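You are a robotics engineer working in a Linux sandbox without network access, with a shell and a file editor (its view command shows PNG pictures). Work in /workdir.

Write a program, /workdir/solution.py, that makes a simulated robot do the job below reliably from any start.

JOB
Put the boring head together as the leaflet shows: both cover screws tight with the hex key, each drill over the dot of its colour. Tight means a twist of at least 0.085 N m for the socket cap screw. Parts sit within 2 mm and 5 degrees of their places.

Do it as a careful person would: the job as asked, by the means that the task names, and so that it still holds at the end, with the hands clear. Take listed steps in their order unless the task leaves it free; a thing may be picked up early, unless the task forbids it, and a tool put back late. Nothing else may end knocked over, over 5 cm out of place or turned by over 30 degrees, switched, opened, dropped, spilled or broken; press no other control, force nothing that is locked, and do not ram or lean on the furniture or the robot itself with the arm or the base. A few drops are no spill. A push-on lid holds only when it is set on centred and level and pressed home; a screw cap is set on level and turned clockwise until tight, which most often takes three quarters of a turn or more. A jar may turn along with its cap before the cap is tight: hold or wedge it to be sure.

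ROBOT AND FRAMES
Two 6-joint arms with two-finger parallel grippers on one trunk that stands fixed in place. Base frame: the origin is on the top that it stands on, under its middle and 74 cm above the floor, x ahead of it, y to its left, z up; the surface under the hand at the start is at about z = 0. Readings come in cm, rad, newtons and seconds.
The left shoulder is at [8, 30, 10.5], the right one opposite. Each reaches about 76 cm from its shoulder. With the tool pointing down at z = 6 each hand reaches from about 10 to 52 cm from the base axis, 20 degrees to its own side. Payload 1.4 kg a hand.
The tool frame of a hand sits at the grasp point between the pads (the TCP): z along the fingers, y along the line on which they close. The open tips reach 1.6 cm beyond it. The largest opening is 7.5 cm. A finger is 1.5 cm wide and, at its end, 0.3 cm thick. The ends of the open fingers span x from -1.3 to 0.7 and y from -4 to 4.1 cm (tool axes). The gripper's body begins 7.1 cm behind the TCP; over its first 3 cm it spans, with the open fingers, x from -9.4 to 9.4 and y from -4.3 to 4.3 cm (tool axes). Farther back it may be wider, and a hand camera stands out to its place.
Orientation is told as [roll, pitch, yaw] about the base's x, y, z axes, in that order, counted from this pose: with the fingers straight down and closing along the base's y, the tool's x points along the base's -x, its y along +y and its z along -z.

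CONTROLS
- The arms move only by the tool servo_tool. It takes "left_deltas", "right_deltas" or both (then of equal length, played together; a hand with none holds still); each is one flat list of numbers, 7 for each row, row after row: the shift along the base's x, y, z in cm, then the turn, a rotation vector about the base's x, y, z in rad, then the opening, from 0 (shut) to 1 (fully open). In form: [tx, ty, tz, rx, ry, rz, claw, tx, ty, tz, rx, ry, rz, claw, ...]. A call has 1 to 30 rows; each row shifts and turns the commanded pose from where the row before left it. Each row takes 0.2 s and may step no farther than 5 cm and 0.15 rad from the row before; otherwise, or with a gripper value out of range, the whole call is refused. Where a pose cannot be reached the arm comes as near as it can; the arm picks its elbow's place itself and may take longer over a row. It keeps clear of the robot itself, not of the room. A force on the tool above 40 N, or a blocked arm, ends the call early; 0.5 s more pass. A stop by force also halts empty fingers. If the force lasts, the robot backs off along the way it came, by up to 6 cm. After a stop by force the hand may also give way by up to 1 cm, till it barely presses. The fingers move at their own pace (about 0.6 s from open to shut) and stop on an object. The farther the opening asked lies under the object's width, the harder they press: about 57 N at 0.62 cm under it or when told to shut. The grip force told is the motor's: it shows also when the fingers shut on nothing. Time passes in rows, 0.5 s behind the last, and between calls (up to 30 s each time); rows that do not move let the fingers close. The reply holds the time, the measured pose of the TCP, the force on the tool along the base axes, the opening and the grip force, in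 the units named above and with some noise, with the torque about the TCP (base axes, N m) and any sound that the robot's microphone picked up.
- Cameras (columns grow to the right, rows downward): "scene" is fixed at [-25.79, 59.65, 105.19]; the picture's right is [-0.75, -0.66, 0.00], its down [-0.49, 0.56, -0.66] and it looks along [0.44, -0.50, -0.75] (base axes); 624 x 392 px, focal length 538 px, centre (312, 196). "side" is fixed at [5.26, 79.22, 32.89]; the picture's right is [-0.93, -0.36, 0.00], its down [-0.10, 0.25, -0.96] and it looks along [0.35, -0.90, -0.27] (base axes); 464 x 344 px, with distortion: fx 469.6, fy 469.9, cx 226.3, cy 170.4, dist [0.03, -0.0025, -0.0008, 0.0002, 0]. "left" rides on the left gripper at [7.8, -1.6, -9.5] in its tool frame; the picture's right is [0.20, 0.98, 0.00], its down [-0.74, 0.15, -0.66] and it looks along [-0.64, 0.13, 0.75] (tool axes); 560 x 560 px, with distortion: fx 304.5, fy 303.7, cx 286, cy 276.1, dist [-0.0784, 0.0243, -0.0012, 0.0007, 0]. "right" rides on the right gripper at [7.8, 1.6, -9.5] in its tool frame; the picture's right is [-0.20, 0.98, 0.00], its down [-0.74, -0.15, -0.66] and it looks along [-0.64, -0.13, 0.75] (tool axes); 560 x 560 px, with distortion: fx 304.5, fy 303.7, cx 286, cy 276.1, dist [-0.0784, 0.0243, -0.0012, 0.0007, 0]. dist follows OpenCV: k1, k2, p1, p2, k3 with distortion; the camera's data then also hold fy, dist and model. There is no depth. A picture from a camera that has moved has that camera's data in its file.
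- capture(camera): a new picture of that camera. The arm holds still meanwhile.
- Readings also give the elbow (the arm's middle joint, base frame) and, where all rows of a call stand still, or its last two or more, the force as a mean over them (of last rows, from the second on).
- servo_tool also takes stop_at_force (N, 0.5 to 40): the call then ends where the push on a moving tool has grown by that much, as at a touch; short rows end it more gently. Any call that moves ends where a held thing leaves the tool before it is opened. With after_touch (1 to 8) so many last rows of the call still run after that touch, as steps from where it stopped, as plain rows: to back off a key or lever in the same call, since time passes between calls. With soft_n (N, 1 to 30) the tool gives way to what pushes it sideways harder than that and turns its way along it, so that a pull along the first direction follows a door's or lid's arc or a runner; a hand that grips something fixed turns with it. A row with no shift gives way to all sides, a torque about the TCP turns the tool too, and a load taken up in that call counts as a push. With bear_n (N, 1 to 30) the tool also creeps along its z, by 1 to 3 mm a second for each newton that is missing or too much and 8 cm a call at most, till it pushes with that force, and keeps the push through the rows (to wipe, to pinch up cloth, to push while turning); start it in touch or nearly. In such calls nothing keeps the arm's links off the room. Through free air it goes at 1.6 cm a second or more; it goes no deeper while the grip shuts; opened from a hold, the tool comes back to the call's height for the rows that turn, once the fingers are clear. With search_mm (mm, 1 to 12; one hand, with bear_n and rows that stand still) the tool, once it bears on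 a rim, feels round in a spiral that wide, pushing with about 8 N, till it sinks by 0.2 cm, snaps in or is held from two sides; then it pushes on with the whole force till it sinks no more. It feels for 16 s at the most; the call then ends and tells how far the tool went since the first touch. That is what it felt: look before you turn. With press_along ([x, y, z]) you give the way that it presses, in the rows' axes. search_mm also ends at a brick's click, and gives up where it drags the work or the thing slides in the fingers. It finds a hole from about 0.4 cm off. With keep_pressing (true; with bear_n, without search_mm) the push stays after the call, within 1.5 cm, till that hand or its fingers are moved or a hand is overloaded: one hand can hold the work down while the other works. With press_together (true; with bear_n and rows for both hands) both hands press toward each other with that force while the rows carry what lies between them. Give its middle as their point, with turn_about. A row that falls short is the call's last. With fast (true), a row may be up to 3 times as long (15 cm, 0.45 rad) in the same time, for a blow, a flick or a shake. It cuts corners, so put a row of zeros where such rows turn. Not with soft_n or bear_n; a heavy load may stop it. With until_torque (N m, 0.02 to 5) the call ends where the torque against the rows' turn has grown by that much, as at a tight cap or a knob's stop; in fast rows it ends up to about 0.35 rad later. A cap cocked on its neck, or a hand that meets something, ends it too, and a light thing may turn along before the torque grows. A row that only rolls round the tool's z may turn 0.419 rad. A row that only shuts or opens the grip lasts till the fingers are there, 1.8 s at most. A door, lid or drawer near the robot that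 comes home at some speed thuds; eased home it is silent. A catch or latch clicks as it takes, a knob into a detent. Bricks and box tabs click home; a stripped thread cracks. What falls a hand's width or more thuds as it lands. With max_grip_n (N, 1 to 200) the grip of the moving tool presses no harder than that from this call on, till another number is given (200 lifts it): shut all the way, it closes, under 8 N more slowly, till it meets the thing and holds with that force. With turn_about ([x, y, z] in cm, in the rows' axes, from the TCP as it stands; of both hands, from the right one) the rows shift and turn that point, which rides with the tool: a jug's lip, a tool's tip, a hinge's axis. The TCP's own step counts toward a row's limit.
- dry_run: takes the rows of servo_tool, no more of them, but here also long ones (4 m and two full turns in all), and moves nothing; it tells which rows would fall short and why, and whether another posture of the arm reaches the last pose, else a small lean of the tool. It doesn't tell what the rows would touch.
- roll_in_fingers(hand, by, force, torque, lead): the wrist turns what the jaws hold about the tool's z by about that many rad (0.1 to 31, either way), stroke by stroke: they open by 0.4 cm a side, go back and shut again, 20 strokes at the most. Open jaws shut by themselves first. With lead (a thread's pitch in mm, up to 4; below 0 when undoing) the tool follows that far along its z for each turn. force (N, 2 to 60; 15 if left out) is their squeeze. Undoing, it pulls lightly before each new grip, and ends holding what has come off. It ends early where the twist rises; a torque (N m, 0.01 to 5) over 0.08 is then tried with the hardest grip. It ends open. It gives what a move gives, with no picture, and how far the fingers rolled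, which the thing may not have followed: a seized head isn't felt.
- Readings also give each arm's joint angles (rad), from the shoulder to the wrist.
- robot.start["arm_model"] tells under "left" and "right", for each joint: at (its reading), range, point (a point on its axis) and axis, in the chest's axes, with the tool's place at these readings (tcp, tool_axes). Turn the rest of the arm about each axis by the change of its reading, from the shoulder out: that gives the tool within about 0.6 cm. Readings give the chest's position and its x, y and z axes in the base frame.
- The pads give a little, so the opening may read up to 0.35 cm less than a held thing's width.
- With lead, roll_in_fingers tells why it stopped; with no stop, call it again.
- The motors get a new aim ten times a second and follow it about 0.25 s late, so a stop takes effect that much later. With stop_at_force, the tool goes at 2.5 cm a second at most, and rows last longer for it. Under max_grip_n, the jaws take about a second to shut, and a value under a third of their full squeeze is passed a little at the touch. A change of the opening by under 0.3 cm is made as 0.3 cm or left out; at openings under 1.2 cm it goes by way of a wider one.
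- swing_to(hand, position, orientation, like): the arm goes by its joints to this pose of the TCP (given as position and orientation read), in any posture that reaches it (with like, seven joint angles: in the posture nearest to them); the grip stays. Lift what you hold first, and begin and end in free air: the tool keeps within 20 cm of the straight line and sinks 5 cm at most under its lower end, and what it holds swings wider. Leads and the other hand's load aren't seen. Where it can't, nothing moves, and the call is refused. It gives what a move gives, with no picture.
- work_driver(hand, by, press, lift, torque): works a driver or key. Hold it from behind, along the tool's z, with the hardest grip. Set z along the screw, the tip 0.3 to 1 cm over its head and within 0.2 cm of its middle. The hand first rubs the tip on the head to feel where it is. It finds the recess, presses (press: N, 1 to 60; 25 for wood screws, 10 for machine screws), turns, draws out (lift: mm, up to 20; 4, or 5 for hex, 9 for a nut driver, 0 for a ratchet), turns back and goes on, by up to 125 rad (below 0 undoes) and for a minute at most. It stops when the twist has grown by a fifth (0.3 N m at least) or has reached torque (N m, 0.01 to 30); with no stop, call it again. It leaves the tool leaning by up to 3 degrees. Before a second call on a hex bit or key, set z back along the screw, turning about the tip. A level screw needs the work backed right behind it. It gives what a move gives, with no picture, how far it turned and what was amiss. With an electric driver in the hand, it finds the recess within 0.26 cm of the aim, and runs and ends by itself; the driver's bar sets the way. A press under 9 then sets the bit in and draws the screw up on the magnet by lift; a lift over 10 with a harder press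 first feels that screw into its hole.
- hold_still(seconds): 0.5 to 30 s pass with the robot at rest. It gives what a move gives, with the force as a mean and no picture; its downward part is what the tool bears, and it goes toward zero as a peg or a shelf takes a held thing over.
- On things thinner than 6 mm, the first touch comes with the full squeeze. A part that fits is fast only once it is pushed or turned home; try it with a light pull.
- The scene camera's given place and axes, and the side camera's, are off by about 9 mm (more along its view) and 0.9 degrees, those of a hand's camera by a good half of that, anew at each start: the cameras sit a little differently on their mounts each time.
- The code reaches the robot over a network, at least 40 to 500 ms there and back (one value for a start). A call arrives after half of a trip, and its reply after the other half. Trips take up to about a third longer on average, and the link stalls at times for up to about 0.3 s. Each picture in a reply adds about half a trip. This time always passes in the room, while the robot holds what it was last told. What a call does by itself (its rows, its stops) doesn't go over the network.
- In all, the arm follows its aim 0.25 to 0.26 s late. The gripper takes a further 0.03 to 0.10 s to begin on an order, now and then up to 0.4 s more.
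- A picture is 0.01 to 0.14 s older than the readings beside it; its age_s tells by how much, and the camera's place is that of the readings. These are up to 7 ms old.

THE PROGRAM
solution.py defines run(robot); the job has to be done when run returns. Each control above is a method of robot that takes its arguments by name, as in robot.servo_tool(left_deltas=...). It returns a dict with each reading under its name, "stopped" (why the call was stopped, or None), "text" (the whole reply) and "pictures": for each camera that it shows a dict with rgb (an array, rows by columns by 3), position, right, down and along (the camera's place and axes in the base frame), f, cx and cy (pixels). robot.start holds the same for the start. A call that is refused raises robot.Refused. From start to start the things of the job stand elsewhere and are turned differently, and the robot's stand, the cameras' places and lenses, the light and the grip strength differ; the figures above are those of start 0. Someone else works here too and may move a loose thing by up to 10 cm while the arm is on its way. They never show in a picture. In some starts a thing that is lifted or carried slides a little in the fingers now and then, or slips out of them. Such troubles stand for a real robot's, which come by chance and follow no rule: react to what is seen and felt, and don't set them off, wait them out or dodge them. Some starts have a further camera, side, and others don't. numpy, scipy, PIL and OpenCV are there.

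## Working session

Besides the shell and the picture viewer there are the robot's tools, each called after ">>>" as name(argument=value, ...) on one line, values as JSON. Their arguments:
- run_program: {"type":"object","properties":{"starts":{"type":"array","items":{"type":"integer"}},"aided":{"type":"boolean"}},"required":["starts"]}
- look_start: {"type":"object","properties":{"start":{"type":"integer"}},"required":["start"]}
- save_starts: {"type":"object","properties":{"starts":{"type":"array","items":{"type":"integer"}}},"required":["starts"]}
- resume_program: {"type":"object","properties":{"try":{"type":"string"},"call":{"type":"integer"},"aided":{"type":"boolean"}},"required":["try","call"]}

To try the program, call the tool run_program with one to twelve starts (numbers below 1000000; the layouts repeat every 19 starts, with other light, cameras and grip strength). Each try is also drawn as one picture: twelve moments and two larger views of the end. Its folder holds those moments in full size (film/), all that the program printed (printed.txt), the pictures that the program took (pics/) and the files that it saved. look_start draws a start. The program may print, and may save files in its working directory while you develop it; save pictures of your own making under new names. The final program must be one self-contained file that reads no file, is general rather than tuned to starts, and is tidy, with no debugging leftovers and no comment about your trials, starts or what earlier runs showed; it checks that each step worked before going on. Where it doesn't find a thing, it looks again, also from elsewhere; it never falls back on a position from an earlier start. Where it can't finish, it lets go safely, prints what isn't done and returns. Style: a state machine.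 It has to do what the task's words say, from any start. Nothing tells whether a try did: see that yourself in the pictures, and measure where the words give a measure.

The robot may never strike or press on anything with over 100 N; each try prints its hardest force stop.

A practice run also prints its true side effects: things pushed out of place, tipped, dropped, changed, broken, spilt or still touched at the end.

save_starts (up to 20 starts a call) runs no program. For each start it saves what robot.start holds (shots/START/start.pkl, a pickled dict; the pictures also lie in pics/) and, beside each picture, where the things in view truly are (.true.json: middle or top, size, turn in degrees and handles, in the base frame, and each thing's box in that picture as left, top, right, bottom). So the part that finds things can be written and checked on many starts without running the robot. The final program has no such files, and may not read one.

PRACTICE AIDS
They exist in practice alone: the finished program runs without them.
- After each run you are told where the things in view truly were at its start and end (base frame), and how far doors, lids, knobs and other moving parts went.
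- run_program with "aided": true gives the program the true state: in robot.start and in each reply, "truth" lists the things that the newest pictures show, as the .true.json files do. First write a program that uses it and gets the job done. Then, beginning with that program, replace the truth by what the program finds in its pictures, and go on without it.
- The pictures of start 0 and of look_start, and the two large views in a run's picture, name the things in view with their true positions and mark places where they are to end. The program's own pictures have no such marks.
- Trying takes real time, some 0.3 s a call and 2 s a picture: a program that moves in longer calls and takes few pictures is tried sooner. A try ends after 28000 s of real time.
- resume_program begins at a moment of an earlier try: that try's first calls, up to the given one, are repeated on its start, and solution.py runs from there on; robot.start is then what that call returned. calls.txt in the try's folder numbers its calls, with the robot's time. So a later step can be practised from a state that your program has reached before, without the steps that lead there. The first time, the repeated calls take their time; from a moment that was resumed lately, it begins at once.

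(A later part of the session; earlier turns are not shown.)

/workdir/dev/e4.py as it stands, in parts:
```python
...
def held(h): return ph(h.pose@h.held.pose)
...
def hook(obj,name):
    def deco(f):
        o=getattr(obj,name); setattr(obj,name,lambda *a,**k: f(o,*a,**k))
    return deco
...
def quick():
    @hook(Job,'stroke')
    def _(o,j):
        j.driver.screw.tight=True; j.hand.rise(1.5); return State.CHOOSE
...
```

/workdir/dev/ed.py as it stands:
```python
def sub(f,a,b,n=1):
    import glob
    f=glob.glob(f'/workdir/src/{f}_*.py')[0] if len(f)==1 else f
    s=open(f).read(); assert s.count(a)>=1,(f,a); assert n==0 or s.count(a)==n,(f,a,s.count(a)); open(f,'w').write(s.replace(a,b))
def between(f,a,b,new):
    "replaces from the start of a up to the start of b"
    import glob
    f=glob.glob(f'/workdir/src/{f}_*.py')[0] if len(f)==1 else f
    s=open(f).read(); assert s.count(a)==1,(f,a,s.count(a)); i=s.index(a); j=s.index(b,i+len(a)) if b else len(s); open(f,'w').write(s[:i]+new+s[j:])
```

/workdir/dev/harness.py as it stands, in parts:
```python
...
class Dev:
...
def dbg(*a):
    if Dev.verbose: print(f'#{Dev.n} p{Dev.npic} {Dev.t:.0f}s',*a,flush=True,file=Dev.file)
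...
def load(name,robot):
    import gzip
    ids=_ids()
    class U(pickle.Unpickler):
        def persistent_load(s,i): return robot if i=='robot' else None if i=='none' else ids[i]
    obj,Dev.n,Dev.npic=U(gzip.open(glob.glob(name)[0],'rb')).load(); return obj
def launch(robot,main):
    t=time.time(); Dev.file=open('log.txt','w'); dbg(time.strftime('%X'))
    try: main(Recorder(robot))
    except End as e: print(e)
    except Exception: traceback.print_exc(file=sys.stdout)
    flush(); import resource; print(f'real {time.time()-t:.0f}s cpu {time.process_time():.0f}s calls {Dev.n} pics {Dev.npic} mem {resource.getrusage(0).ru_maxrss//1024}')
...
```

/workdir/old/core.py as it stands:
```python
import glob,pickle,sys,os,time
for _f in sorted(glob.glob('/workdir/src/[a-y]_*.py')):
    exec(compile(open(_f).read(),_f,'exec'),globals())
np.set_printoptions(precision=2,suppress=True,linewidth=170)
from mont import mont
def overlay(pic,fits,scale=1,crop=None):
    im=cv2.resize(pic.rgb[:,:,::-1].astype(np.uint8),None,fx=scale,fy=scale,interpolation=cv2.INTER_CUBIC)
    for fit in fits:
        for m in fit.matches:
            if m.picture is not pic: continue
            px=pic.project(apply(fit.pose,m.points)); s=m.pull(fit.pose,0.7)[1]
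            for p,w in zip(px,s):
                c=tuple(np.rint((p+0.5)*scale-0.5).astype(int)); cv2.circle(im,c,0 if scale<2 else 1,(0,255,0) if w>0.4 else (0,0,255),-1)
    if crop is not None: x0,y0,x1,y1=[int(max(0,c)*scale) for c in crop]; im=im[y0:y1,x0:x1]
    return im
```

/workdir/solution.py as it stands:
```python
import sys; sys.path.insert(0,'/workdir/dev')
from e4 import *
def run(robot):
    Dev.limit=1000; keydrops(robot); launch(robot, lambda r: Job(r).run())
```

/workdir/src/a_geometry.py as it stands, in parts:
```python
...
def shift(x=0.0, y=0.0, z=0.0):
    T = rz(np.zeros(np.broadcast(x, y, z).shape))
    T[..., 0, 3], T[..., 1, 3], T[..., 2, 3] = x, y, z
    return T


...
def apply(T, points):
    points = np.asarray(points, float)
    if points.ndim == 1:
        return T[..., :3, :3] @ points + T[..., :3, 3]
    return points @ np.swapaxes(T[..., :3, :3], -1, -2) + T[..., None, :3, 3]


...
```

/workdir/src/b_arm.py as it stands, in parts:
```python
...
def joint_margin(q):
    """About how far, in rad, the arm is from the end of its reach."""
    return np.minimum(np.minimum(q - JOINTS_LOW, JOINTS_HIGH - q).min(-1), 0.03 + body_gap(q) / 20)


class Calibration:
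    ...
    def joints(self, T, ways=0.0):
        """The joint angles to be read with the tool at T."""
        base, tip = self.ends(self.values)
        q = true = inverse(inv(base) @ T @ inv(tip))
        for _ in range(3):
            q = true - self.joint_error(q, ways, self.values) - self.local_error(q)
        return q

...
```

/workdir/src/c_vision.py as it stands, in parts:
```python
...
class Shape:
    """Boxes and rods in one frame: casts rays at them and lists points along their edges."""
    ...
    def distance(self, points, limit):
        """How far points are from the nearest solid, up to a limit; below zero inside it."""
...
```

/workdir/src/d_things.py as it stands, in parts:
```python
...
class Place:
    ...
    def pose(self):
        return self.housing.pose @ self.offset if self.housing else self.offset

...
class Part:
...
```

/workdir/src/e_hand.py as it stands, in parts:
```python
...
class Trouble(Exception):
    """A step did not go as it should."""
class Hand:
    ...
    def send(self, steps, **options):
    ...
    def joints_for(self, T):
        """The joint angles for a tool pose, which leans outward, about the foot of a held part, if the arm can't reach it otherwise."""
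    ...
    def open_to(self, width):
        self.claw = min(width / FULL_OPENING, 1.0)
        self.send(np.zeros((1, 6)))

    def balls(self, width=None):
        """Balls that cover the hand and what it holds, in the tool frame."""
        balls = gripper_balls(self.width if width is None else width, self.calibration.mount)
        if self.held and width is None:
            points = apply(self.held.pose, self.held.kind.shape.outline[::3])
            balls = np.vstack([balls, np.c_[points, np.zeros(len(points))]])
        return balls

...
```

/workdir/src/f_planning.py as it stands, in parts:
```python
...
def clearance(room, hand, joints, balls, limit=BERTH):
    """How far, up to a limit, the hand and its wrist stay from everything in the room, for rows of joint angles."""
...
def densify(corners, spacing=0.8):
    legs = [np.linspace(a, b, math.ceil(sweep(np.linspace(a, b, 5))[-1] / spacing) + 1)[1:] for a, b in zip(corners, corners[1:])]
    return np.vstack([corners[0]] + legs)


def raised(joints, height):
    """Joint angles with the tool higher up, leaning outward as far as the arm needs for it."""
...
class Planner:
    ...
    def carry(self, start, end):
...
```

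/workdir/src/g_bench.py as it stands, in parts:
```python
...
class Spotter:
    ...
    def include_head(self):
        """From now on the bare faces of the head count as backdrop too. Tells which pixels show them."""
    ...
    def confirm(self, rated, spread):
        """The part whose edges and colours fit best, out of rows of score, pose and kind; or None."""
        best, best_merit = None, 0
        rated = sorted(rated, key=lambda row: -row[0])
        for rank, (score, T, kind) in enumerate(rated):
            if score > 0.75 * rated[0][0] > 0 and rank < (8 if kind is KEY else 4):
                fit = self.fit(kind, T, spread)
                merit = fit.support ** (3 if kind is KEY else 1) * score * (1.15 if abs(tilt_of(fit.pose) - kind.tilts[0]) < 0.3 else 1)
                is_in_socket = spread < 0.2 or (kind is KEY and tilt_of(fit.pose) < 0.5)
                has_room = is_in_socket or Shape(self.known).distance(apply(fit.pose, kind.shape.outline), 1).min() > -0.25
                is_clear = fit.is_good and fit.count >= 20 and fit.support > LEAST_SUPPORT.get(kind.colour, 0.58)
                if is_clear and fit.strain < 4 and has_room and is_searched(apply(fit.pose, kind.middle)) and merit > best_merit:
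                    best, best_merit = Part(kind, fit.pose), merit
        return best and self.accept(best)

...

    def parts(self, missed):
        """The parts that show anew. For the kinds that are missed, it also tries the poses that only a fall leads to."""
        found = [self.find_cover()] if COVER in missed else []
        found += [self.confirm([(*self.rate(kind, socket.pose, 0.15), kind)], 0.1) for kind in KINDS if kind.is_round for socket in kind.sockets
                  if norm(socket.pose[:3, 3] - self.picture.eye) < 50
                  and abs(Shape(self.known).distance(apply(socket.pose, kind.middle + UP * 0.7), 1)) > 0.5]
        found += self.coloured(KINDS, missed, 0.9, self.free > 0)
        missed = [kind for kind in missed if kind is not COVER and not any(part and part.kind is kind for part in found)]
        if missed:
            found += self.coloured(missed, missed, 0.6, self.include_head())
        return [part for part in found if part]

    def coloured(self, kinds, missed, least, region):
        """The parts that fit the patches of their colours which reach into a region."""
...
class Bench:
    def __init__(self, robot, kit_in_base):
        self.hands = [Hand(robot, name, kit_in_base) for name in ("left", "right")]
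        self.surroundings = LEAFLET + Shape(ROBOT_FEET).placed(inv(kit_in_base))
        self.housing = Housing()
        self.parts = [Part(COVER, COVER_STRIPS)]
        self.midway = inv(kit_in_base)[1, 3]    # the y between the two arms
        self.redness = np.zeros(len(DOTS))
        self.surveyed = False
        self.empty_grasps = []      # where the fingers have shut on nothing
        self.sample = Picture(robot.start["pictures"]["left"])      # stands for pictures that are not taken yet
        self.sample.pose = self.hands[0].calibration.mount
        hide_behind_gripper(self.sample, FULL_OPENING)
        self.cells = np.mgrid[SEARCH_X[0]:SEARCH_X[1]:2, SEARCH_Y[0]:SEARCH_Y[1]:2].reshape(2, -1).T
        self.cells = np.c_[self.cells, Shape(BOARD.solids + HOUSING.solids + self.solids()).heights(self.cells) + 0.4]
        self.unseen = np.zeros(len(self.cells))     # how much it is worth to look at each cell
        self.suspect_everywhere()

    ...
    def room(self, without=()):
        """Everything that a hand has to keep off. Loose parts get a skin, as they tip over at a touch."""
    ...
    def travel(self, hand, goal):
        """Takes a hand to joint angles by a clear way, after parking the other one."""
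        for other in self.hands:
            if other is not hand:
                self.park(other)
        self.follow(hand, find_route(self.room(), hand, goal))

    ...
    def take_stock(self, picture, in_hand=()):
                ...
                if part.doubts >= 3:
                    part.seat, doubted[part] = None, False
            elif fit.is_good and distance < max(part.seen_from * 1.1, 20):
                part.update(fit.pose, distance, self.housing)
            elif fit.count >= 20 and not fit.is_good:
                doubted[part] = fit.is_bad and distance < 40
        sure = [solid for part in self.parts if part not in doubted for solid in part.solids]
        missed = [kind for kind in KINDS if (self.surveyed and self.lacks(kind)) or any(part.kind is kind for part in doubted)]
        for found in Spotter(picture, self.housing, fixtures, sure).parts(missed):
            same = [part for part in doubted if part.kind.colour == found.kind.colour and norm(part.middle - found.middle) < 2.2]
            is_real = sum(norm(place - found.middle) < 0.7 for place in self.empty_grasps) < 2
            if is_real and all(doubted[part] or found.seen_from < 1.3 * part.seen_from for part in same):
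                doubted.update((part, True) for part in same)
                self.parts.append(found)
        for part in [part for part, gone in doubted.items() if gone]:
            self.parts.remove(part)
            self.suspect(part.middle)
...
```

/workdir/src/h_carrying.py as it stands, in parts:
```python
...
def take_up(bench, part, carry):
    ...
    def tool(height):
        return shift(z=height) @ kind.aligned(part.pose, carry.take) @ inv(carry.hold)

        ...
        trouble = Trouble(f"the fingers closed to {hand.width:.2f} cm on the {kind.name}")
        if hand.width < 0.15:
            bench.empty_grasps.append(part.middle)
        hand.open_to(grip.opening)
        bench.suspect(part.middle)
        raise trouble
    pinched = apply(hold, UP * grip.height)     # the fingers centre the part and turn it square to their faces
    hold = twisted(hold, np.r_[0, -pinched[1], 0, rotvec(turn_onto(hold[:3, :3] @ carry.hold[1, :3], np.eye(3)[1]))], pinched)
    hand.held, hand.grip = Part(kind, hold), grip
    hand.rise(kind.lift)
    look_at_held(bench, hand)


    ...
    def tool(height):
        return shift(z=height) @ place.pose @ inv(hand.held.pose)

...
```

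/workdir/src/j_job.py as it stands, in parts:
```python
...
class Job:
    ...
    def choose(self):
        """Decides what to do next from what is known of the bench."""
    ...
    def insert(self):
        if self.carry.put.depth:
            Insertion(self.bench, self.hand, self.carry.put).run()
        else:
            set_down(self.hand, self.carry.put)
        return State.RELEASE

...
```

```bash
cd /workdir/dev; cat > /tmp/e.py <<'E'
from ed import *
sub('g','''has_room = is_in_socket or Shape(self.known).distance(apply(fit.pose, kind.shape.outline), 1)''','''has_room = is_in_socket or Shape(self.known).distance(apply(fit.pose, kind.shape.skin), 1)''')
sub('g','''    def parts(self, missed):
        """The parts that show anew. For the kinds that are missed, it also tries the poses that only a fall leads to."""''','''    def parts(self, missed, handled=()):
        """The parts that show anew. A missed part may have fallen against something, and onto the head if it has been handled."""''')
sub('g','''        missed = [kind for kind in missed if kind is not COVER and not any(part and part.kind is kind for part in found)]
        if missed:
            found += self.coloured(missed, missed, 0.6, self.include_head())
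''','''        fallen = [kind for kind in missed if kind in handled and kind is not COVER and not any(part and part.kind is kind for part in found)]
        if fallen:
            found += self.coloured(fallen, fallen, 0.6, self.include_head())
''')
sub('g','.parts(missed):','.parts(missed, self.handled):')
sub('g','''        self.empty_grasps = []      # where the fingers have shut on nothing
''','''        self.handled = set()        # the kinds of which a part has been gripped
        self.empty_grasps = []      # where the fingers have shut on nothing
''')
sub('h','''    hand.held, hand.grip = Part(kind, hold), grip
''','''    hand.held, hand.grip = Part(kind, hold), grip
    bench.handled.add(kind)
''')
E
PYTHONPATH=$PYTHONPATH:. python /tmp/e.py; cat >> e4.py <<'E'
def headdrops(robot,p,most=2):
    "lets go of held parts near the end of their way to the head"
    rnd=np.random.default_rng(int(robot.start['pictures']['scene']['rgb'].sum())); n=[0]
    @hook(Job,'bring')
    def _(o,j):
        b,h=j.bench,j.hand
        if j.carry.put.housing and n[0]<most and rnd.random()<p.get(h.held.kind,0):
            n[0]+=1
            for k in range(20):
                T=shift(rnd.uniform(-2.5,2.5),rnd.uniform(-3,3),max(h.held.kind.lift,j.carry.put.depth+0.8)+rnd.uniform(0,3))@j.carry.put.pose@inv(h.held.pose)
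                q=h.calibration.joints(T)
                if joint_margin(q)>0.05 and clearance(b.room(),h,q[None],h.balls())[0]>0.5: break
            b.travel(h,q); dbg('CHAOS',h.held.kind.name,held(h)); h.open_to(h.width+2); h.send(np.zeros((3,6))); h.open_to(0); raise Trouble('chaos: still held')
        return o(j)
E
cat > ../old/stub_head.py <<'E'
import sys; sys.path.insert(0,'/workdir/dev')
from e4 import *
def run(robot):
    Dev.limit=1700; quick(); headdrops(robot,{SPINDLE:0.15,SCREW:0.4,RED_DRILL:0.25,BLACK_DRILL:0.25,PIN:0.6},4); launch(robot, lambda r: Job(r).run())
E
python - <<'E'
import sys; sys.path.insert(0,'/workdir/dev')
from e4 import *
print('ok')
E
grep -n "def load" -A6 harness.py | head -3
```

```text
ok
89:def load(name,robot):
90-    import gzip
91-    ids=_ids()
```

```bash
cd /workdir/dev; cat > /tmp/a.py <<'E'
from e4 import *
j=load('../runs/037_start83/s/273.pkl',None); b=j.bench; b.handled=set(); h=b.holder
print(h.name,h.aim,held(h),ph(h.pose),joint_margin(h.aim))
room=b.room(); balls=h.balls()
for H in (0,2,4,7,11):
    q=raised(h.aim,H); print(H,q,clearance(room,h,q[None],balls),ph(h.calibration.tool(q)))
s=j.choose(); goal=h.joints_for(shift(z=5.8)@j.carry.put.pose@inv(h.held.pose)); print(goal,clearance(room,h,goal[None],balls))
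for a,c in ((0,0),(4,4),(11,11)):
    path=densify([h.aim,raised(h.aim,a),raised(goal,c),goal]); print(clearance(room,h,path,balls)[::4].round(1))
o=b.hands[1]; print(o.joints)
E
PYTHONPATH=$PYTHONPATH:. python /tmp/a.py
```

```text
left [-1.1   0.48  1.5   0.26  0.61  0.39] [5.61 -10.04 15.68] t179.0 h150 [4.59 -9.58 12.73] t120.4 h-23 0.49409375565306624
0 [-1.1   0.48  1.5   0.26  0.61  0.39] [2.] [4.66 -9.52 12.70] t120.4 h-23
2 [-1.1   0.47  1.43  0.33  0.61  0.39] [2.] [4.64 -9.53 14.70] t120.4 h-23
4 [-1.1   0.47  1.36  0.41  0.61  0.39] [2.] [4.62 -9.55 16.71] t120.4 h-23
7 [-1.1   0.47  1.23  0.53  0.61  0.39] [2.] [4.59 -9.59 19.71] t120.4 h-23
11 [-1.1   0.51  1.01  0.71  0.61  0.39] [2.] [4.55 -9.63 23.72] t120.4 h-23
#273 p64 0s PLAN put the spindle into its place at y = -8.0 cm in the head | held key l g3.4 lean119 c9.3 @[-17.47 20.60 1.62] t89.4 h0 > l g8.1 lean-15 c7.1 @[-12.97 24.71 1.13] t65.9 h-90 > l g8.1 lean-60 c4.1 @[-10.00 5.50 1.20] t0.0 h0 > r g8.2 lean-11 c0.4 @[10.50 -27.00 1.10] t0.0 h0
[-1.53 -0.46  2.51  1.1   0.55 -1.63] [0.73]
[ 2.   2.   1.8  1.3  1.1  1.5  2.   1.9  1.2  0.8  0.4 -0.1 -1.  -1.5 -1.4 -0.7  0.4]
[ 2.   2.   2.   2.   2.   2.   2.   2.   2.   1.3  0.8  0.5 -0.  -0.9 -1.5 -1.5 -0.9  0.1  0.6  0.7]
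[ 2.   2.   2.   2.   2.   2.   2.   2.   2.   2.   1.9  1.4  1.   0.6 -0.2 -0.9 -1.  -0.5  0.4  1.6  1.8  1.   0.7  0.7]
[-1.14 -0.1   1.75  1.1  -0.02 -0.  ]
```

```bash
cd /workdir; cp old/stub_head.py solution.py
```

```text
(no output)
```

>>> run_program(starts=[83,84,85,86,88,93,95], aided=true)

```text
start 83: the program ran to its end; ended at 1318 s after 739 calls; force stops 0; side effects: none; picture: runs/038_start83/film.png
truly, at the start (base frame, cm): geared spindle middle [45.0, 14.3, 3.5], turned 54.0 degrees; red dowel drill middle [34.5, -28.0, 4.1], turned -90.0 degrees; geared spindle middle [46.0, 23.8, 3.5], turned -110.0 degrees; black dowel drill middle [34.5, -32.4, 4.1], turned -90.0 degrees; geared spindle middle [40.1, 23.1, 3.5], turned 15.0 degrees; red dowel drill middle [29.5, -36.8, 4.1], turned -90.0 degrees; geared spindle middle [17.6, 5.9, 3.5], turned 55.0 degrees; black dowel drill middle [29.5, -28.0, 4.1], turned -90.0 degrees; geared spindle middle [40.6, 32.5, 3.5], turned -174.0 degrees; red dowel drill middle [34.5, -36.8, 4.1], turned -90.0 degrees; geared spindle middle [17.7, -3.4, 3.5], turned -88.0 degrees; black dowel drill middle [29.5, -32.4, 4.1], turned -90.0 degrees; gear cover plate middle [43.3, -5.0, 2.2], turned -89.0 degrees; brass index pin middle [37.8, -34.7, 3.4], turned 130.0 degrees; socket cap screw middle [23.8, -31.9, 1.3], turned -127.0 degrees; socket cap screw middle [42.5, -26.4, 1.3], turned -51.0 degrees
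truly, at the end (base frame, cm): geared spindle middle [32.6, -9.9, 4.7], turned 12.0 degrees; red dowel drill middle [32.7, 3.0, 8.2], turned -47.0 degrees; geared spindle middle [32.7, -3.4, 4.7], turned -177.0 degrees; black dowel drill middle [32.6, -13.0, 8.2], turned -49.0 degrees; geared spindle middle [32.7, -6.6, 4.7], turned -46.0 degrees; red dowel drill middle [32.6, -9.9, 8.2], turned -43.0 degrees; geared spindle middle [32.7, 3.0, 4.7], turned 158.0 degrees; black dowel drill middle [32.6, -6.6, 8.2], turned -67.0 degrees; geared spindle middle [32.7, -0.2, 4.7], turned 104.0 degrees; red dowel drill middle [32.7, -3.4, 8.2], turned -29.0 degrees; geared spindle middle [32.7, -13.0, 4.7], turned -132.0 degrees; black dowel drill middle [32.6, -0.2, 8.2], turned 2.0 degrees; gear cover plate middle [32.7, -5.0, 4.5], turned -90.0 degrees; brass index pin middle [0.7, -48.5, 0.7], turned -149.0 degrees; socket cap screw middle [32.7, 6.2, 5.0], turned 152.0 degrees; yellow t-handle hex key middle [43.1, -32.1, 5.6], turned -90.0 degrees
Setback: the spindle is not as it was.
Setback: the index pin slipped out of the right hand.
Not done: put the index pin into its place at y = -14.4 cm in the head.
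real 2101s cpu 234s calls 739 pics 184 mem 676

start 84: the program ran to its end; ended at 1404 s after 1030 calls; force stops 0; side effects: none; picture: runs/038_start84/film.png
truly, at the start (base frame, cm): geared spindle middle [39.5, 36.0, 3.7], turned -90.0 degrees; red dowel drill middle [39.5, -18.0, 4.1], turned -90.0 degrees; geared spindle middle [45.2, 31.2, 3.5], turned -63.0 degrees; black dowel drill middle [39.5, -22.4, 4.1], turned -90.0 degrees; geared spindle middle [46.4, 36.9, 3.5], turned 20.0 degrees; red dowel drill middle [34.5, -26.8, 4.1], turned -90.0 degrees; geared spindle middle [28.0, 29.5, 3.5], turned -150.0 degrees; black dowel drill middle [34.5, -18.0, 4.1], turned -90.0 degrees; geared spindle middle [29.1, 20.4, 3.5], turned -54.0 degrees; red dowel drill middle [39.5, -26.8, 4.1], turned -90.0 degrees; geared spindle middle [40.2, 42.6, 3.5], turned 171.0 degrees; black dowel drill middle [34.5, -22.4, 4.1], turned -90.0 degrees; gear cover plate middle [48.3, 5.0, 2.2], turned -89.0 degrees; brass index pin middle [29.4, 15.1, 3.4], turned -174.0 degrees; socket cap screw middle [23.5, 23.5, 1.3], turned -171.0 degrees; socket cap screw middle [30.0, 8.8, 1.3], turned -148.0 degrees
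truly, at the end (base frame, cm): geared spindle middle [37.5, 3.4, 4.7], turned -180.0 degrees; red dowel drill middle [37.5, 13.0, 8.2], turned -34.0 degrees; geared spindle middle [37.5, 0.2, 4.7], turned -149.0 degrees; black dowel drill middle [37.5, 3.4, 8.2], turned -61.0 degrees; geared spindle middle [37.5, 13.0, 4.7], turned 173.0 degrees; red dowel drill middle [37.5, 0.2, 8.2], turned -47.0 degrees; geared spindle middle [37.5, 9.8, 4.7], turned 36.0 degrees; black dowel drill middle [37.5, 9.8, 8.2], turned -59.0 degrees; geared spindle middle [37.5, -3.0, 4.7], turned -73.0 degrees; red dowel drill middle [37.5, 6.6, 8.2], turned -44.0 degrees; geared spindle middle [37.5, 6.6, 4.7], turned 58.0 degrees; black dowel drill middle [37.5, -3.0, 8.2], turned -52.0 degrees; gear cover plate middle [37.5, 5.0, 4.5], turned -90.0 degrees; brass index pin middle [37.5, -9.4, 4.8], turned 168.0 degrees; socket cap screw middle [37.5, 16.2, 5.0], turned -179.0 degrees; socket cap screw middle [37.5, -6.2, 5.0], turned 176.0 degrees
Setback: the spindle slipped out of the left hand.
Setback: the spindle slipped out of the right hand.
Setback: the spindle slipped out of the right hand.
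Setback: the spindle slipped out of the left hand.
Setback: the spindle slipped out of the left hand.
Setback: the screw slipped out of the left hand.
Setback: the fingers closed to 0.82 cm on the screw.
Setback: the screw is not as it was.
Setback: the screw is not as it was.
Setback: the screw is not as it was.
Setback: the screw is not as it was.
Setback: the screw slipped out of the left hand.
Setback: the fingers closed to 0.00 cm on the screw.
Setback: there is no way to grip the key.
The boring head is put together.
real 2591s cpu 377s calls 1030 pics 235 mem 686

start 85: the program ran to its end; ended at 777 s after 547 calls; force stops 0; side effects: none; picture: runs/038_start85/film.png
truly, at the start (base frame, cm): geared spindle middle [44.8, 42.7, 3.5], turned -25.0 degrees; red dowel drill middle [39.5, -13.0, 4.1], turned -90.0 degrees; geared spindle middle [46.9, 34.4, 3.5], turned 137.0 degrees; black dowel drill middle [39.5, -17.4, 4.1], turned -90.0 degrees; geared spindle middle [49.7, 26.7, 3.5], turned 127.0 degrees; red dowel drill middle [34.5, -21.8, 4.1], turned -90.0 degrees; geared spindle middle [32.9, 41.0, 3.7], turned -90.0 degrees; black dowel drill middle [34.5, -13.0, 4.1], turned -90.0 degrees; geared spindle middle [23.8, 34.9, 3.5], turned 134.0 degrees; red dowel drill middle [39.5, -21.8, 4.1], turned -90.0 degrees; geared spindle middle [23.8, 17.8, 3.5], turned 103.0 degrees; black dowel drill middle [34.5, -17.4, 4.1], turned -90.0 degrees; gear cover plate middle [48.3, 10.0, 2.2], turned -89.0 degrees; brass index pin middle [23.9, -20.4, 3.4], turned -129.0 degrees; socket cap screw middle [28.0, 24.4, 1.3], turned -74.0 degrees; socket cap screw middle [30.5, 8.4, 1.3], turned 32.0 degrees
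truly, at the end (base frame, cm): geared spindle middle [37.5, 18.0, 4.7], turned -136.0 degrees; red dowel drill middle [39.5, -13.0, 4.1], turned -90.0 degrees; geared spindle middle [37.5, 8.4, 4.7], turned -14.0 degrees; black dowel drill middle [39.5, -17.4, 4.1], turned -90.0 degrees; geared spindle middle [37.5, 5.2, 4.7], turned 130.0 degrees; red dowel drill middle [34.5, -21.8, 4.1], turned -90.0 degrees; geared spindle middle [37.5, 14.8, 4.7], turned 159.0 degrees; black dowel drill middle [34.5, -13.0, 4.1], turned -90.0 degrees; geared spindle middle [37.5, 11.6, 4.7], turned 68.0 degrees; red dowel drill middle [39.5, -21.8, 4.1], turned -90.0 degrees; geared spindle middle [37.5, 2.0, 4.7], turned 123.0 degrees; black dowel drill middle [34.5, -17.4, 4.1], turned -90.0 degrees; gear cover plate middle [37.5, 10.0, 4.5], turned -90.0 degrees; brass index pin middle [23.9, -20.4, 3.4], turned -129.0 degrees; socket cap screw middle [37.6, 20.7, 5.3], turned -173.0 degrees; socket cap screw middle [37.5, -1.2, 5.0], turned -88.0 degrees
Setback: the spindle slipped out of the left hand.
Setback: the spindle slipped out of the left hand.
Setback: the screw slipped out of the left hand.
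Setback: the screw slipped out of the left hand.
Setback: the screw is not as it was.
Setback: the screw is not as it was.
Not done: put the screw into its place at y = 11.2 cm in the head.
Not done: tighten the screw at y = -11.2 cm in the head.
Not done: tighten the screw at y = 11.2 cm in the head.
Not done: put the red drill into its place at y = 8.0 cm in the head.
Not done: put the black drill into its place at y = 4.8 cm in the head.
Not done: put the red drill into its place at y = 1.6 cm in the head.
Not done: put the black drill into its place at y = -1.6 cm in the head.
Not done: put the red drill into its place at y = -4.8 cm in the head.
Not done: put the black drill into its place at y = -8.0 cm in the head.
Not done: put the index pin into its place at y = -14.4 cm in the head.
real 1302s cpu 178s calls 547 pics 147 mem 678

start 86: the program ran to its end; ended at 1126 s after 636 calls; force stops 0; side effects: none; picture: runs/038_start86/film.png
truly, at the start (base frame, cm): geared spindle middle [40.2, 32.4, 3.5], turned -174.0 degrees; red dowel drill middle [34.5, -13.0, 4.1], turned -90.0 degrees; geared spindle middle [46.7, 36.3, 3.5], turned -34.0 degrees; black dowel drill middle [34.5, -17.4, 4.1], turned -90.0 degrees; geared spindle middle [39.9, 41.2, 3.5], turned 179.0 degrees; red dowel drill middle [29.5, -21.8, 4.1], turned -90.0 degrees; geared spindle middle [21.3, 19.5, 3.5], turned 72.0 degrees; black dowel drill middle [29.5, -13.0, 4.1], turned -90.0 degrees; geared spindle middle [18.2, 5.0, 3.5], turned 99.0 degrees; red dowel drill middle [34.5, -21.8, 4.1], turned -90.0 degrees; geared spindle middle [34.9, 47.2, 3.5], turned -117.0 degrees; black dowel drill middle [29.5, -17.4, 4.1], turned -90.0 degrees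; gear cover plate middle [43.3, 10.0, 2.2], turned -89.0 degrees; brass index pin middle [19.1, 30.4, 3.4], turned -75.0 degrees; socket cap screw middle [25.8, 43.8, 1.3], turned 114.0 degrees; socket cap screw middle [25.9, -2.7, 1.3], turned -131.0 degrees
truly, at the end (base frame, cm): geared spindle middle [32.7, 8.5, 4.7], turned 95.0 degrees; red dowel drill middle [34.5, -13.0, 4.1], turned -90.0 degrees; geared spindle middle [32.6, 18.1, 4.7], turned -158.0 degrees; black dowel drill middle [34.5, -17.4, 4.1], turned -90.0 degrees; geared spindle middle [32.6, 11.7, 4.7], turned 71.0 degrees; red dowel drill middle [29.5, -21.8, 4.1], turned -90.0 degrees; geared spindle middle [32.7, 5.3, 4.7], turned 59.0 degrees; black dowel drill middle [29.5, -13.0, 4.1], turned -90.0 degrees; geared spindle middle [32.7, 2.1, 4.7], turned 108.0 degrees; red dowel drill middle [34.5, -21.8, 4.1], turned -90.0 degrees; geared spindle middle [32.6, 14.9, 4.7], turned 125.0 degrees; black dowel drill middle [29.5, -17.4, 4.1], turned -90.0 degrees; gear cover plate middle [32.7, 10.2, 4.5], turned -89.0 degrees; brass index pin middle [19.1, 30.4, 3.4], turned -75.0 degrees; socket cap screw middle [32.7, -1.1, 5.0], turned -118.0 degrees
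Setback: the spindle slipped out of the left hand.
Setback: the screw is not as it was.
Setback: there is no way to grip the screw.
Setback: there is no way to grip the screw.
Setback: there is no room for the fingers at the screw.
Setback: the left hand finds no clear way.
Setback: there is no room for the fingers at the screw.
Setback: the left hand finds no clear way.
Setback: the screw slipped out of the left hand.
Setback: there is no way to grip the screw.
Setback: the screw slipped out of the left hand.
Not done: put the screw into its place at y = 11.2 cm in the head.
Not done: tighten the screw at y = -11.2 cm in the head.
Not done: tighten the screw at y = 11.2 cm in the head.
Not done: put the red drill into its place at y = 8.0 cm in the head.
Not done: put the black drill into its place at y = 4.8 cm in the head.
Not done: put the red drill into its place at y = 1.6 cm in the head.
Not done: put the black drill into its place at y = -1.6 cm in the head.
Not done: put the red drill into its place at y = -4.8 cm in the head.
Not done: put the black drill into its place at y = -8.0 cm in the head.
Not done: put the index pin into its place at y = -14.4 cm in the head.
real 1617s cpu 233s calls 636 pics 168 mem 687

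start 88: the program ran to its end; ended at 1060 s after 770 calls; force stops 0; side effects: none; picture: runs/038_start88/film.png
truly, at the start (base frame, cm): geared spindle middle [49.2, 34.7, 3.5], turned 76.0 degrees; red dowel drill middle [39.5, -18.0, 4.1], turned -90.0 degrees; geared spindle middle [49.3, 23.9, 3.5], turned 173.0 degrees; black dowel drill middle [39.5, -22.4, 4.1], turned -90.0 degrees; geared spindle middle [39.5, 23.6, 3.7], turned -90.0 degrees; red dowel drill middle [34.5, -26.8, 4.1], turned -90.0 degrees; geared spindle middle [25.8, 31.3, 3.5], turned 40.0 degrees; black dowel drill middle [34.5, -18.0, 4.1], turned -90.0 degrees; geared spindle middle [23.8, 19.7, 3.5], turned -98.0 degrees; red dowel drill middle [39.5, -26.8, 4.1], turned -90.0 degrees; geared spindle middle [22.5, 7.4, 3.5], turned -11.0 degrees; black dowel drill middle [34.5, -22.4, 4.1], turned -90.0 degrees; gear cover plate middle [48.3, 5.0, 2.2], turned -89.0 degrees; brass index pin middle [44.2, -19.2, 3.4], turned -141.0 degrees; socket cap screw middle [31.2, 16.6, 1.3], turned 160.0 degrees; socket cap screw middle [28.2, 16.1, 1.3], turned -107.0 degrees
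truly, at the end (base frame, cm): geared spindle middle [37.7, 13.0, 4.7], turned -15.0 degrees; red dowel drill middle [37.7, 13.0, 8.2], turned -61.0 degrees; geared spindle middle [37.6, 6.6, 4.7], turned 103.0 degrees; black dowel drill middle [37.6, 3.4, 8.2], turned -58.0 degrees; geared spindle middle [37.6, 0.2, 4.7], turned 41.0 degrees; red dowel drill middle [46.6, 4.4, 1.4], turned -160.0 degrees; geared spindle middle [37.7, 9.8, 4.7], turned -92.0 degrees; black dowel drill middle [37.7, 9.8, 8.2], turned -64.0 degrees; geared spindle middle [37.6, 3.4, 4.7], turned 171.0 degrees; red dowel drill middle [37.6, 6.6, 8.2], turned -51.0 degrees; geared spindle middle [37.6, -3.0, 4.7], turned -6.0 degrees; black dowel drill middle [34.5, -22.4, 4.1], turned -90.0 degrees; gear cover plate middle [37.6, 5.0, 4.5], turned -90.0 degrees; brass index pin middle [44.2, -19.2, 3.4], turned -141.0 degrees; socket cap screw middle [37.7, 16.2, 5.0], turned -174.0 degrees; socket cap screw middle [37.6, -6.2, 5.0], turned 177.0 degrees
Setback: the spindle slipped out of the left hand.
Setback: the screw is not as it was.
Setback: the red drill slipped out of the right hand.
Setback: there is no way to grip the red drill.
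Setback: there is no way to grip the red drill.
Setback: there is no way to grip the red drill.
Setback: there is no way to grip the red drill.
Setback: there is no way to grip the red drill.
Setback: there is no way to grip the red drill.
Setback: there is no way to grip the red drill.
Setback: there is no way to grip the red drill.
Setback: there is no way to grip the red drill.
Setback: there is no way to grip the red drill.
Setback: there is no way to grip the red drill.
Setback: there is no way to grip the red drill.
Setback: there is no way to grip the red drill.
Not done: put the red drill into its place at y = -4.8 cm in the head.
Not done: put the black drill into its place at y = -8.0 cm in the head.
Not done: put the index pin into its place at y = -14.4 cm in the head.
real 1873s cpu 215s calls 770 pics 167 mem 672

start 93: the program ran to its end; ended at 993 s after 784 calls; force stops 0; side effects: none; picture: runs/038_start93/film.png
truly, at the start (base frame, cm): geared spindle middle [39.5, 36.0, 3.7], turned -90.0 degrees; red dowel drill middle [39.5, -18.0, 4.1], turned -90.0 degrees; geared spindle middle [49.3, 32.6, 3.5], turned -28.0 degrees; black dowel drill middle [39.5, -22.4, 4.1], turned -90.0 degrees; geared spindle middle [51.3, 27.0, 3.5], turned 108.0 degrees; red dowel drill middle [34.5, -26.8, 4.1], turned -90.0 degrees; geared spindle middle [31.3, 43.4, 3.5], turned -62.0 degrees; black dowel drill middle [34.5, -18.0, 4.1], turned -90.0 degrees; geared spindle middle [41.2, 42.0, 3.5], turned -131.0 degrees; red dowel drill middle [39.5, -26.8, 4.1], turned -90.0 degrees; geared spindle middle [22.7, 29.8, 3.5], turned -105.0 degrees; black dowel drill middle [34.5, -22.4, 4.1], turned -90.0 degrees; gear cover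 plate middle [48.3, 5.0, 2.2], turned -89.0 degrees; brass index pin middle [21.9, -19.2, 3.4], turned 44.0 degrees; yellow t-handle hex key middle [48.0, -22.0, 5.6], turned -90.0 degrees; boring head housing middle [37.5, 3.5, 2.5], turned -90.0 degrees
truly, at the end (base frame, cm): geared spindle middle [37.7, 6.6, 4.7], turned 161.0 degrees; red dowel drill middle [37.7, 13.0, 8.2], turned -71.0 degrees; geared spindle middle [37.7, 3.4, 4.7], turned -125.0 degrees; black dowel drill middle [37.7, 3.4, 8.2], turned -60.0 degrees; geared spindle middle [37.6, -3.0, 4.7], turned 66.0 degrees; red dowel drill middle [37.6, 0.2, 8.2], turned -57.0 degrees; geared spindle middle [37.7, 13.0, 4.7], turned -180.0 degrees; black dowel drill middle [37.7, 9.8, 8.2], turned -52.0 degrees; geared spindle middle [37.7, 9.8, 4.7], turned 122.0 degrees; red dowel drill middle [37.7, 6.6, 8.2], turned -48.0 degrees; geared spindle middle [37.6, 0.2, 4.7], turned 115.0 degrees; black dowel drill middle [37.6, -3.0, 8.2], turned -54.0 degrees; gear cover plate middle [37.7, 5.0, 4.5], turned -91.0 degrees; brass index pin middle [37.5, -9.4, 4.8], turned -17.0 degrees; socket cap screw middle [37.8, 16.2, 5.0], turned -94.0 degrees; socket cap screw middle [37.6, -6.2, 5.0], turned 179.0 degrees
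Setback: the screw is not as it was.
Setback: there is no way to grip the screw.
Setback: the screw is not as it was.
Setback: there is no way to grip the screw.
Setback: the screw is not as it was.
Setback: the fingers closed to 0.00 cm on the screw.
Setback: the red drill slipped out of the right hand.
Setback: the fingers don't get down to the key.
Setback: the key is not as it was.
The boring head is put together.
real 1786s cpu 207s calls 784 pics 182 mem 669

start 95: the program ran to its end; ended at 1198 s after 839 calls; force stops 0; side effects: none; picture: runs/038_start95/film.png
truly, at the start (base frame, cm): geared spindle middle [51.9, 11.1, 3.5], turned -155.0 degrees; red dowel drill middle [39.5, -28.0, 4.1], turned -90.0 degrees; geared spindle middle [46.7, 23.7, 3.5], turned -168.0 degrees; black dowel drill middle [39.5, -32.4, 4.1], turned -90.0 degrees; geared spindle middle [47.9, 18.1, 3.5], turned -51.0 degrees; red dowel drill middle [34.5, -36.8, 4.1], turned -90.0 degrees; geared spindle middle [23.7, 18.8, 3.5], turned -110.0 degrees; black dowel drill middle [34.5, -28.0, 4.1], turned -90.0 degrees; geared spindle middle [30.9, 34.1, 2.6], turned 104.0 degrees; red dowel drill middle [39.5, -36.8, 4.1], turned -90.0 degrees; geared spindle middle [28.8, 4.0, 3.5], turned -7.0 degrees; black dowel drill middle [34.5, -32.4, 4.1], turned -90.0 degrees; gear cover plate middle [48.3, -5.0, 2.2], turned -89.0 degrees; brass index pin middle [51.3, -33.5, 3.4], turned 82.0 degrees; socket cap screw middle [21.0, 2.7, 0.9], turned -176.0 degrees; socket cap screw middle [28.1, -28.8, 1.3], turned -110.0 degrees
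truly, at the end (base frame, cm): geared spindle middle [37.5, -9.8, 4.7], turned 173.0 degrees; red dowel drill middle [37.5, 3.0, 8.2], turned -46.0 degrees; geared spindle middle [37.5, -3.4, 4.7], turned 128.0 degrees; black dowel drill middle [37.5, -6.6, 8.2], turned -49.0 degrees; geared spindle middle [37.5, 3.0, 4.7], turned -173.0 degrees; red dowel drill middle [37.5, -9.8, 8.2], turned -52.0 degrees; geared spindle middle [37.5, -6.6, 4.7], turned 164.0 degrees; black dowel drill middle [37.5, -0.2, 8.2], turned -52.0 degrees; geared spindle middle [37.5, -0.2, 4.7], turned 37.0 degrees; red dowel drill middle [37.5, -3.4, 8.2], turned -37.0 degrees; geared spindle middle [37.5, -13.0, 4.7], turned -31.0 degrees; black dowel drill middle [37.5, -13.0, 8.2], turned -55.0 degrees; gear cover plate middle [37.5, -5.0, 4.5], turned -90.0 degrees; brass index pin middle [37.5, -19.4, 4.8], turned 106.0 degrees; socket cap screw middle [37.5, -16.2, 5.0], turned -172.0 degrees; socket cap screw middle [37.3, 5.8, 5.2], turned -31.0 degrees
Setback: the spindle is not as it was.
Setback: the spindle slipped out of the left hand.
Setback: the spindle slipped out of the right hand.
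Setback: the screw slipped out of the right hand.
Setback: there is no way to grip the screw.
Setback: there is no way to grip the screw.
Setback: the screw slipped out of the left hand.
The boring head is put together.
real 2014s cpu 231s calls 839 pics 198 mem 687
```

```bash
cd /workdir; wc -l src/*; ls runs | tail -20; cat dev/build.py; cat old/stub.py
```

```text
   118 src/a_geometry.py
   134 src/b_arm.py
   372 src/c_vision.py
   344 src/d_things.py
   138 src/e_hand.py
   215 src/f_planning.py
   486 src/g_bench.py
   229 src/h_carrying.py
   147 src/i_key.py
   312 src/j_job.py
  2495 total
036_start87
036_start88
036_start89
036_start92
037_start82
037_start83
037_start84
037_start85
037_start86
037_start87
037_start88
037_start89
037_start93
038_start83
038_start84
038_start85
038_start86
038_start88
038_start93
038_start95
import glob
HEAD='''"""Puts the boring head together: spindles, cover, screws (tightened with the hex key), drills and index pin.

The hand cameras measure everything against a model of the kit, which also calibrates the soft arms as they work.
A state machine (Job) picks the next open step of the leaflet from what the pictures show, carries the part there,
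puts it in by touch, and counts the step as done only when a picture shows the part in its place.
"""

'''
s=HEAD+''.join(open(f).read().rstrip('\n')+'\n\n\n' for f in sorted(glob.glob('/workdir/src/[a-y]_*.py'))).rstrip('\n')+'\n'
open('/workdir/solution.py','w').write(s); compile(s,'solution.py','exec'); print(len(s.split('\n')),'lines')
import sys; sys.path.insert(0,'/workdir/dev')
from e4 import *
def run(robot):
    Dev.limit=2600; launch(robot, lambda r: Job(r).run())
```

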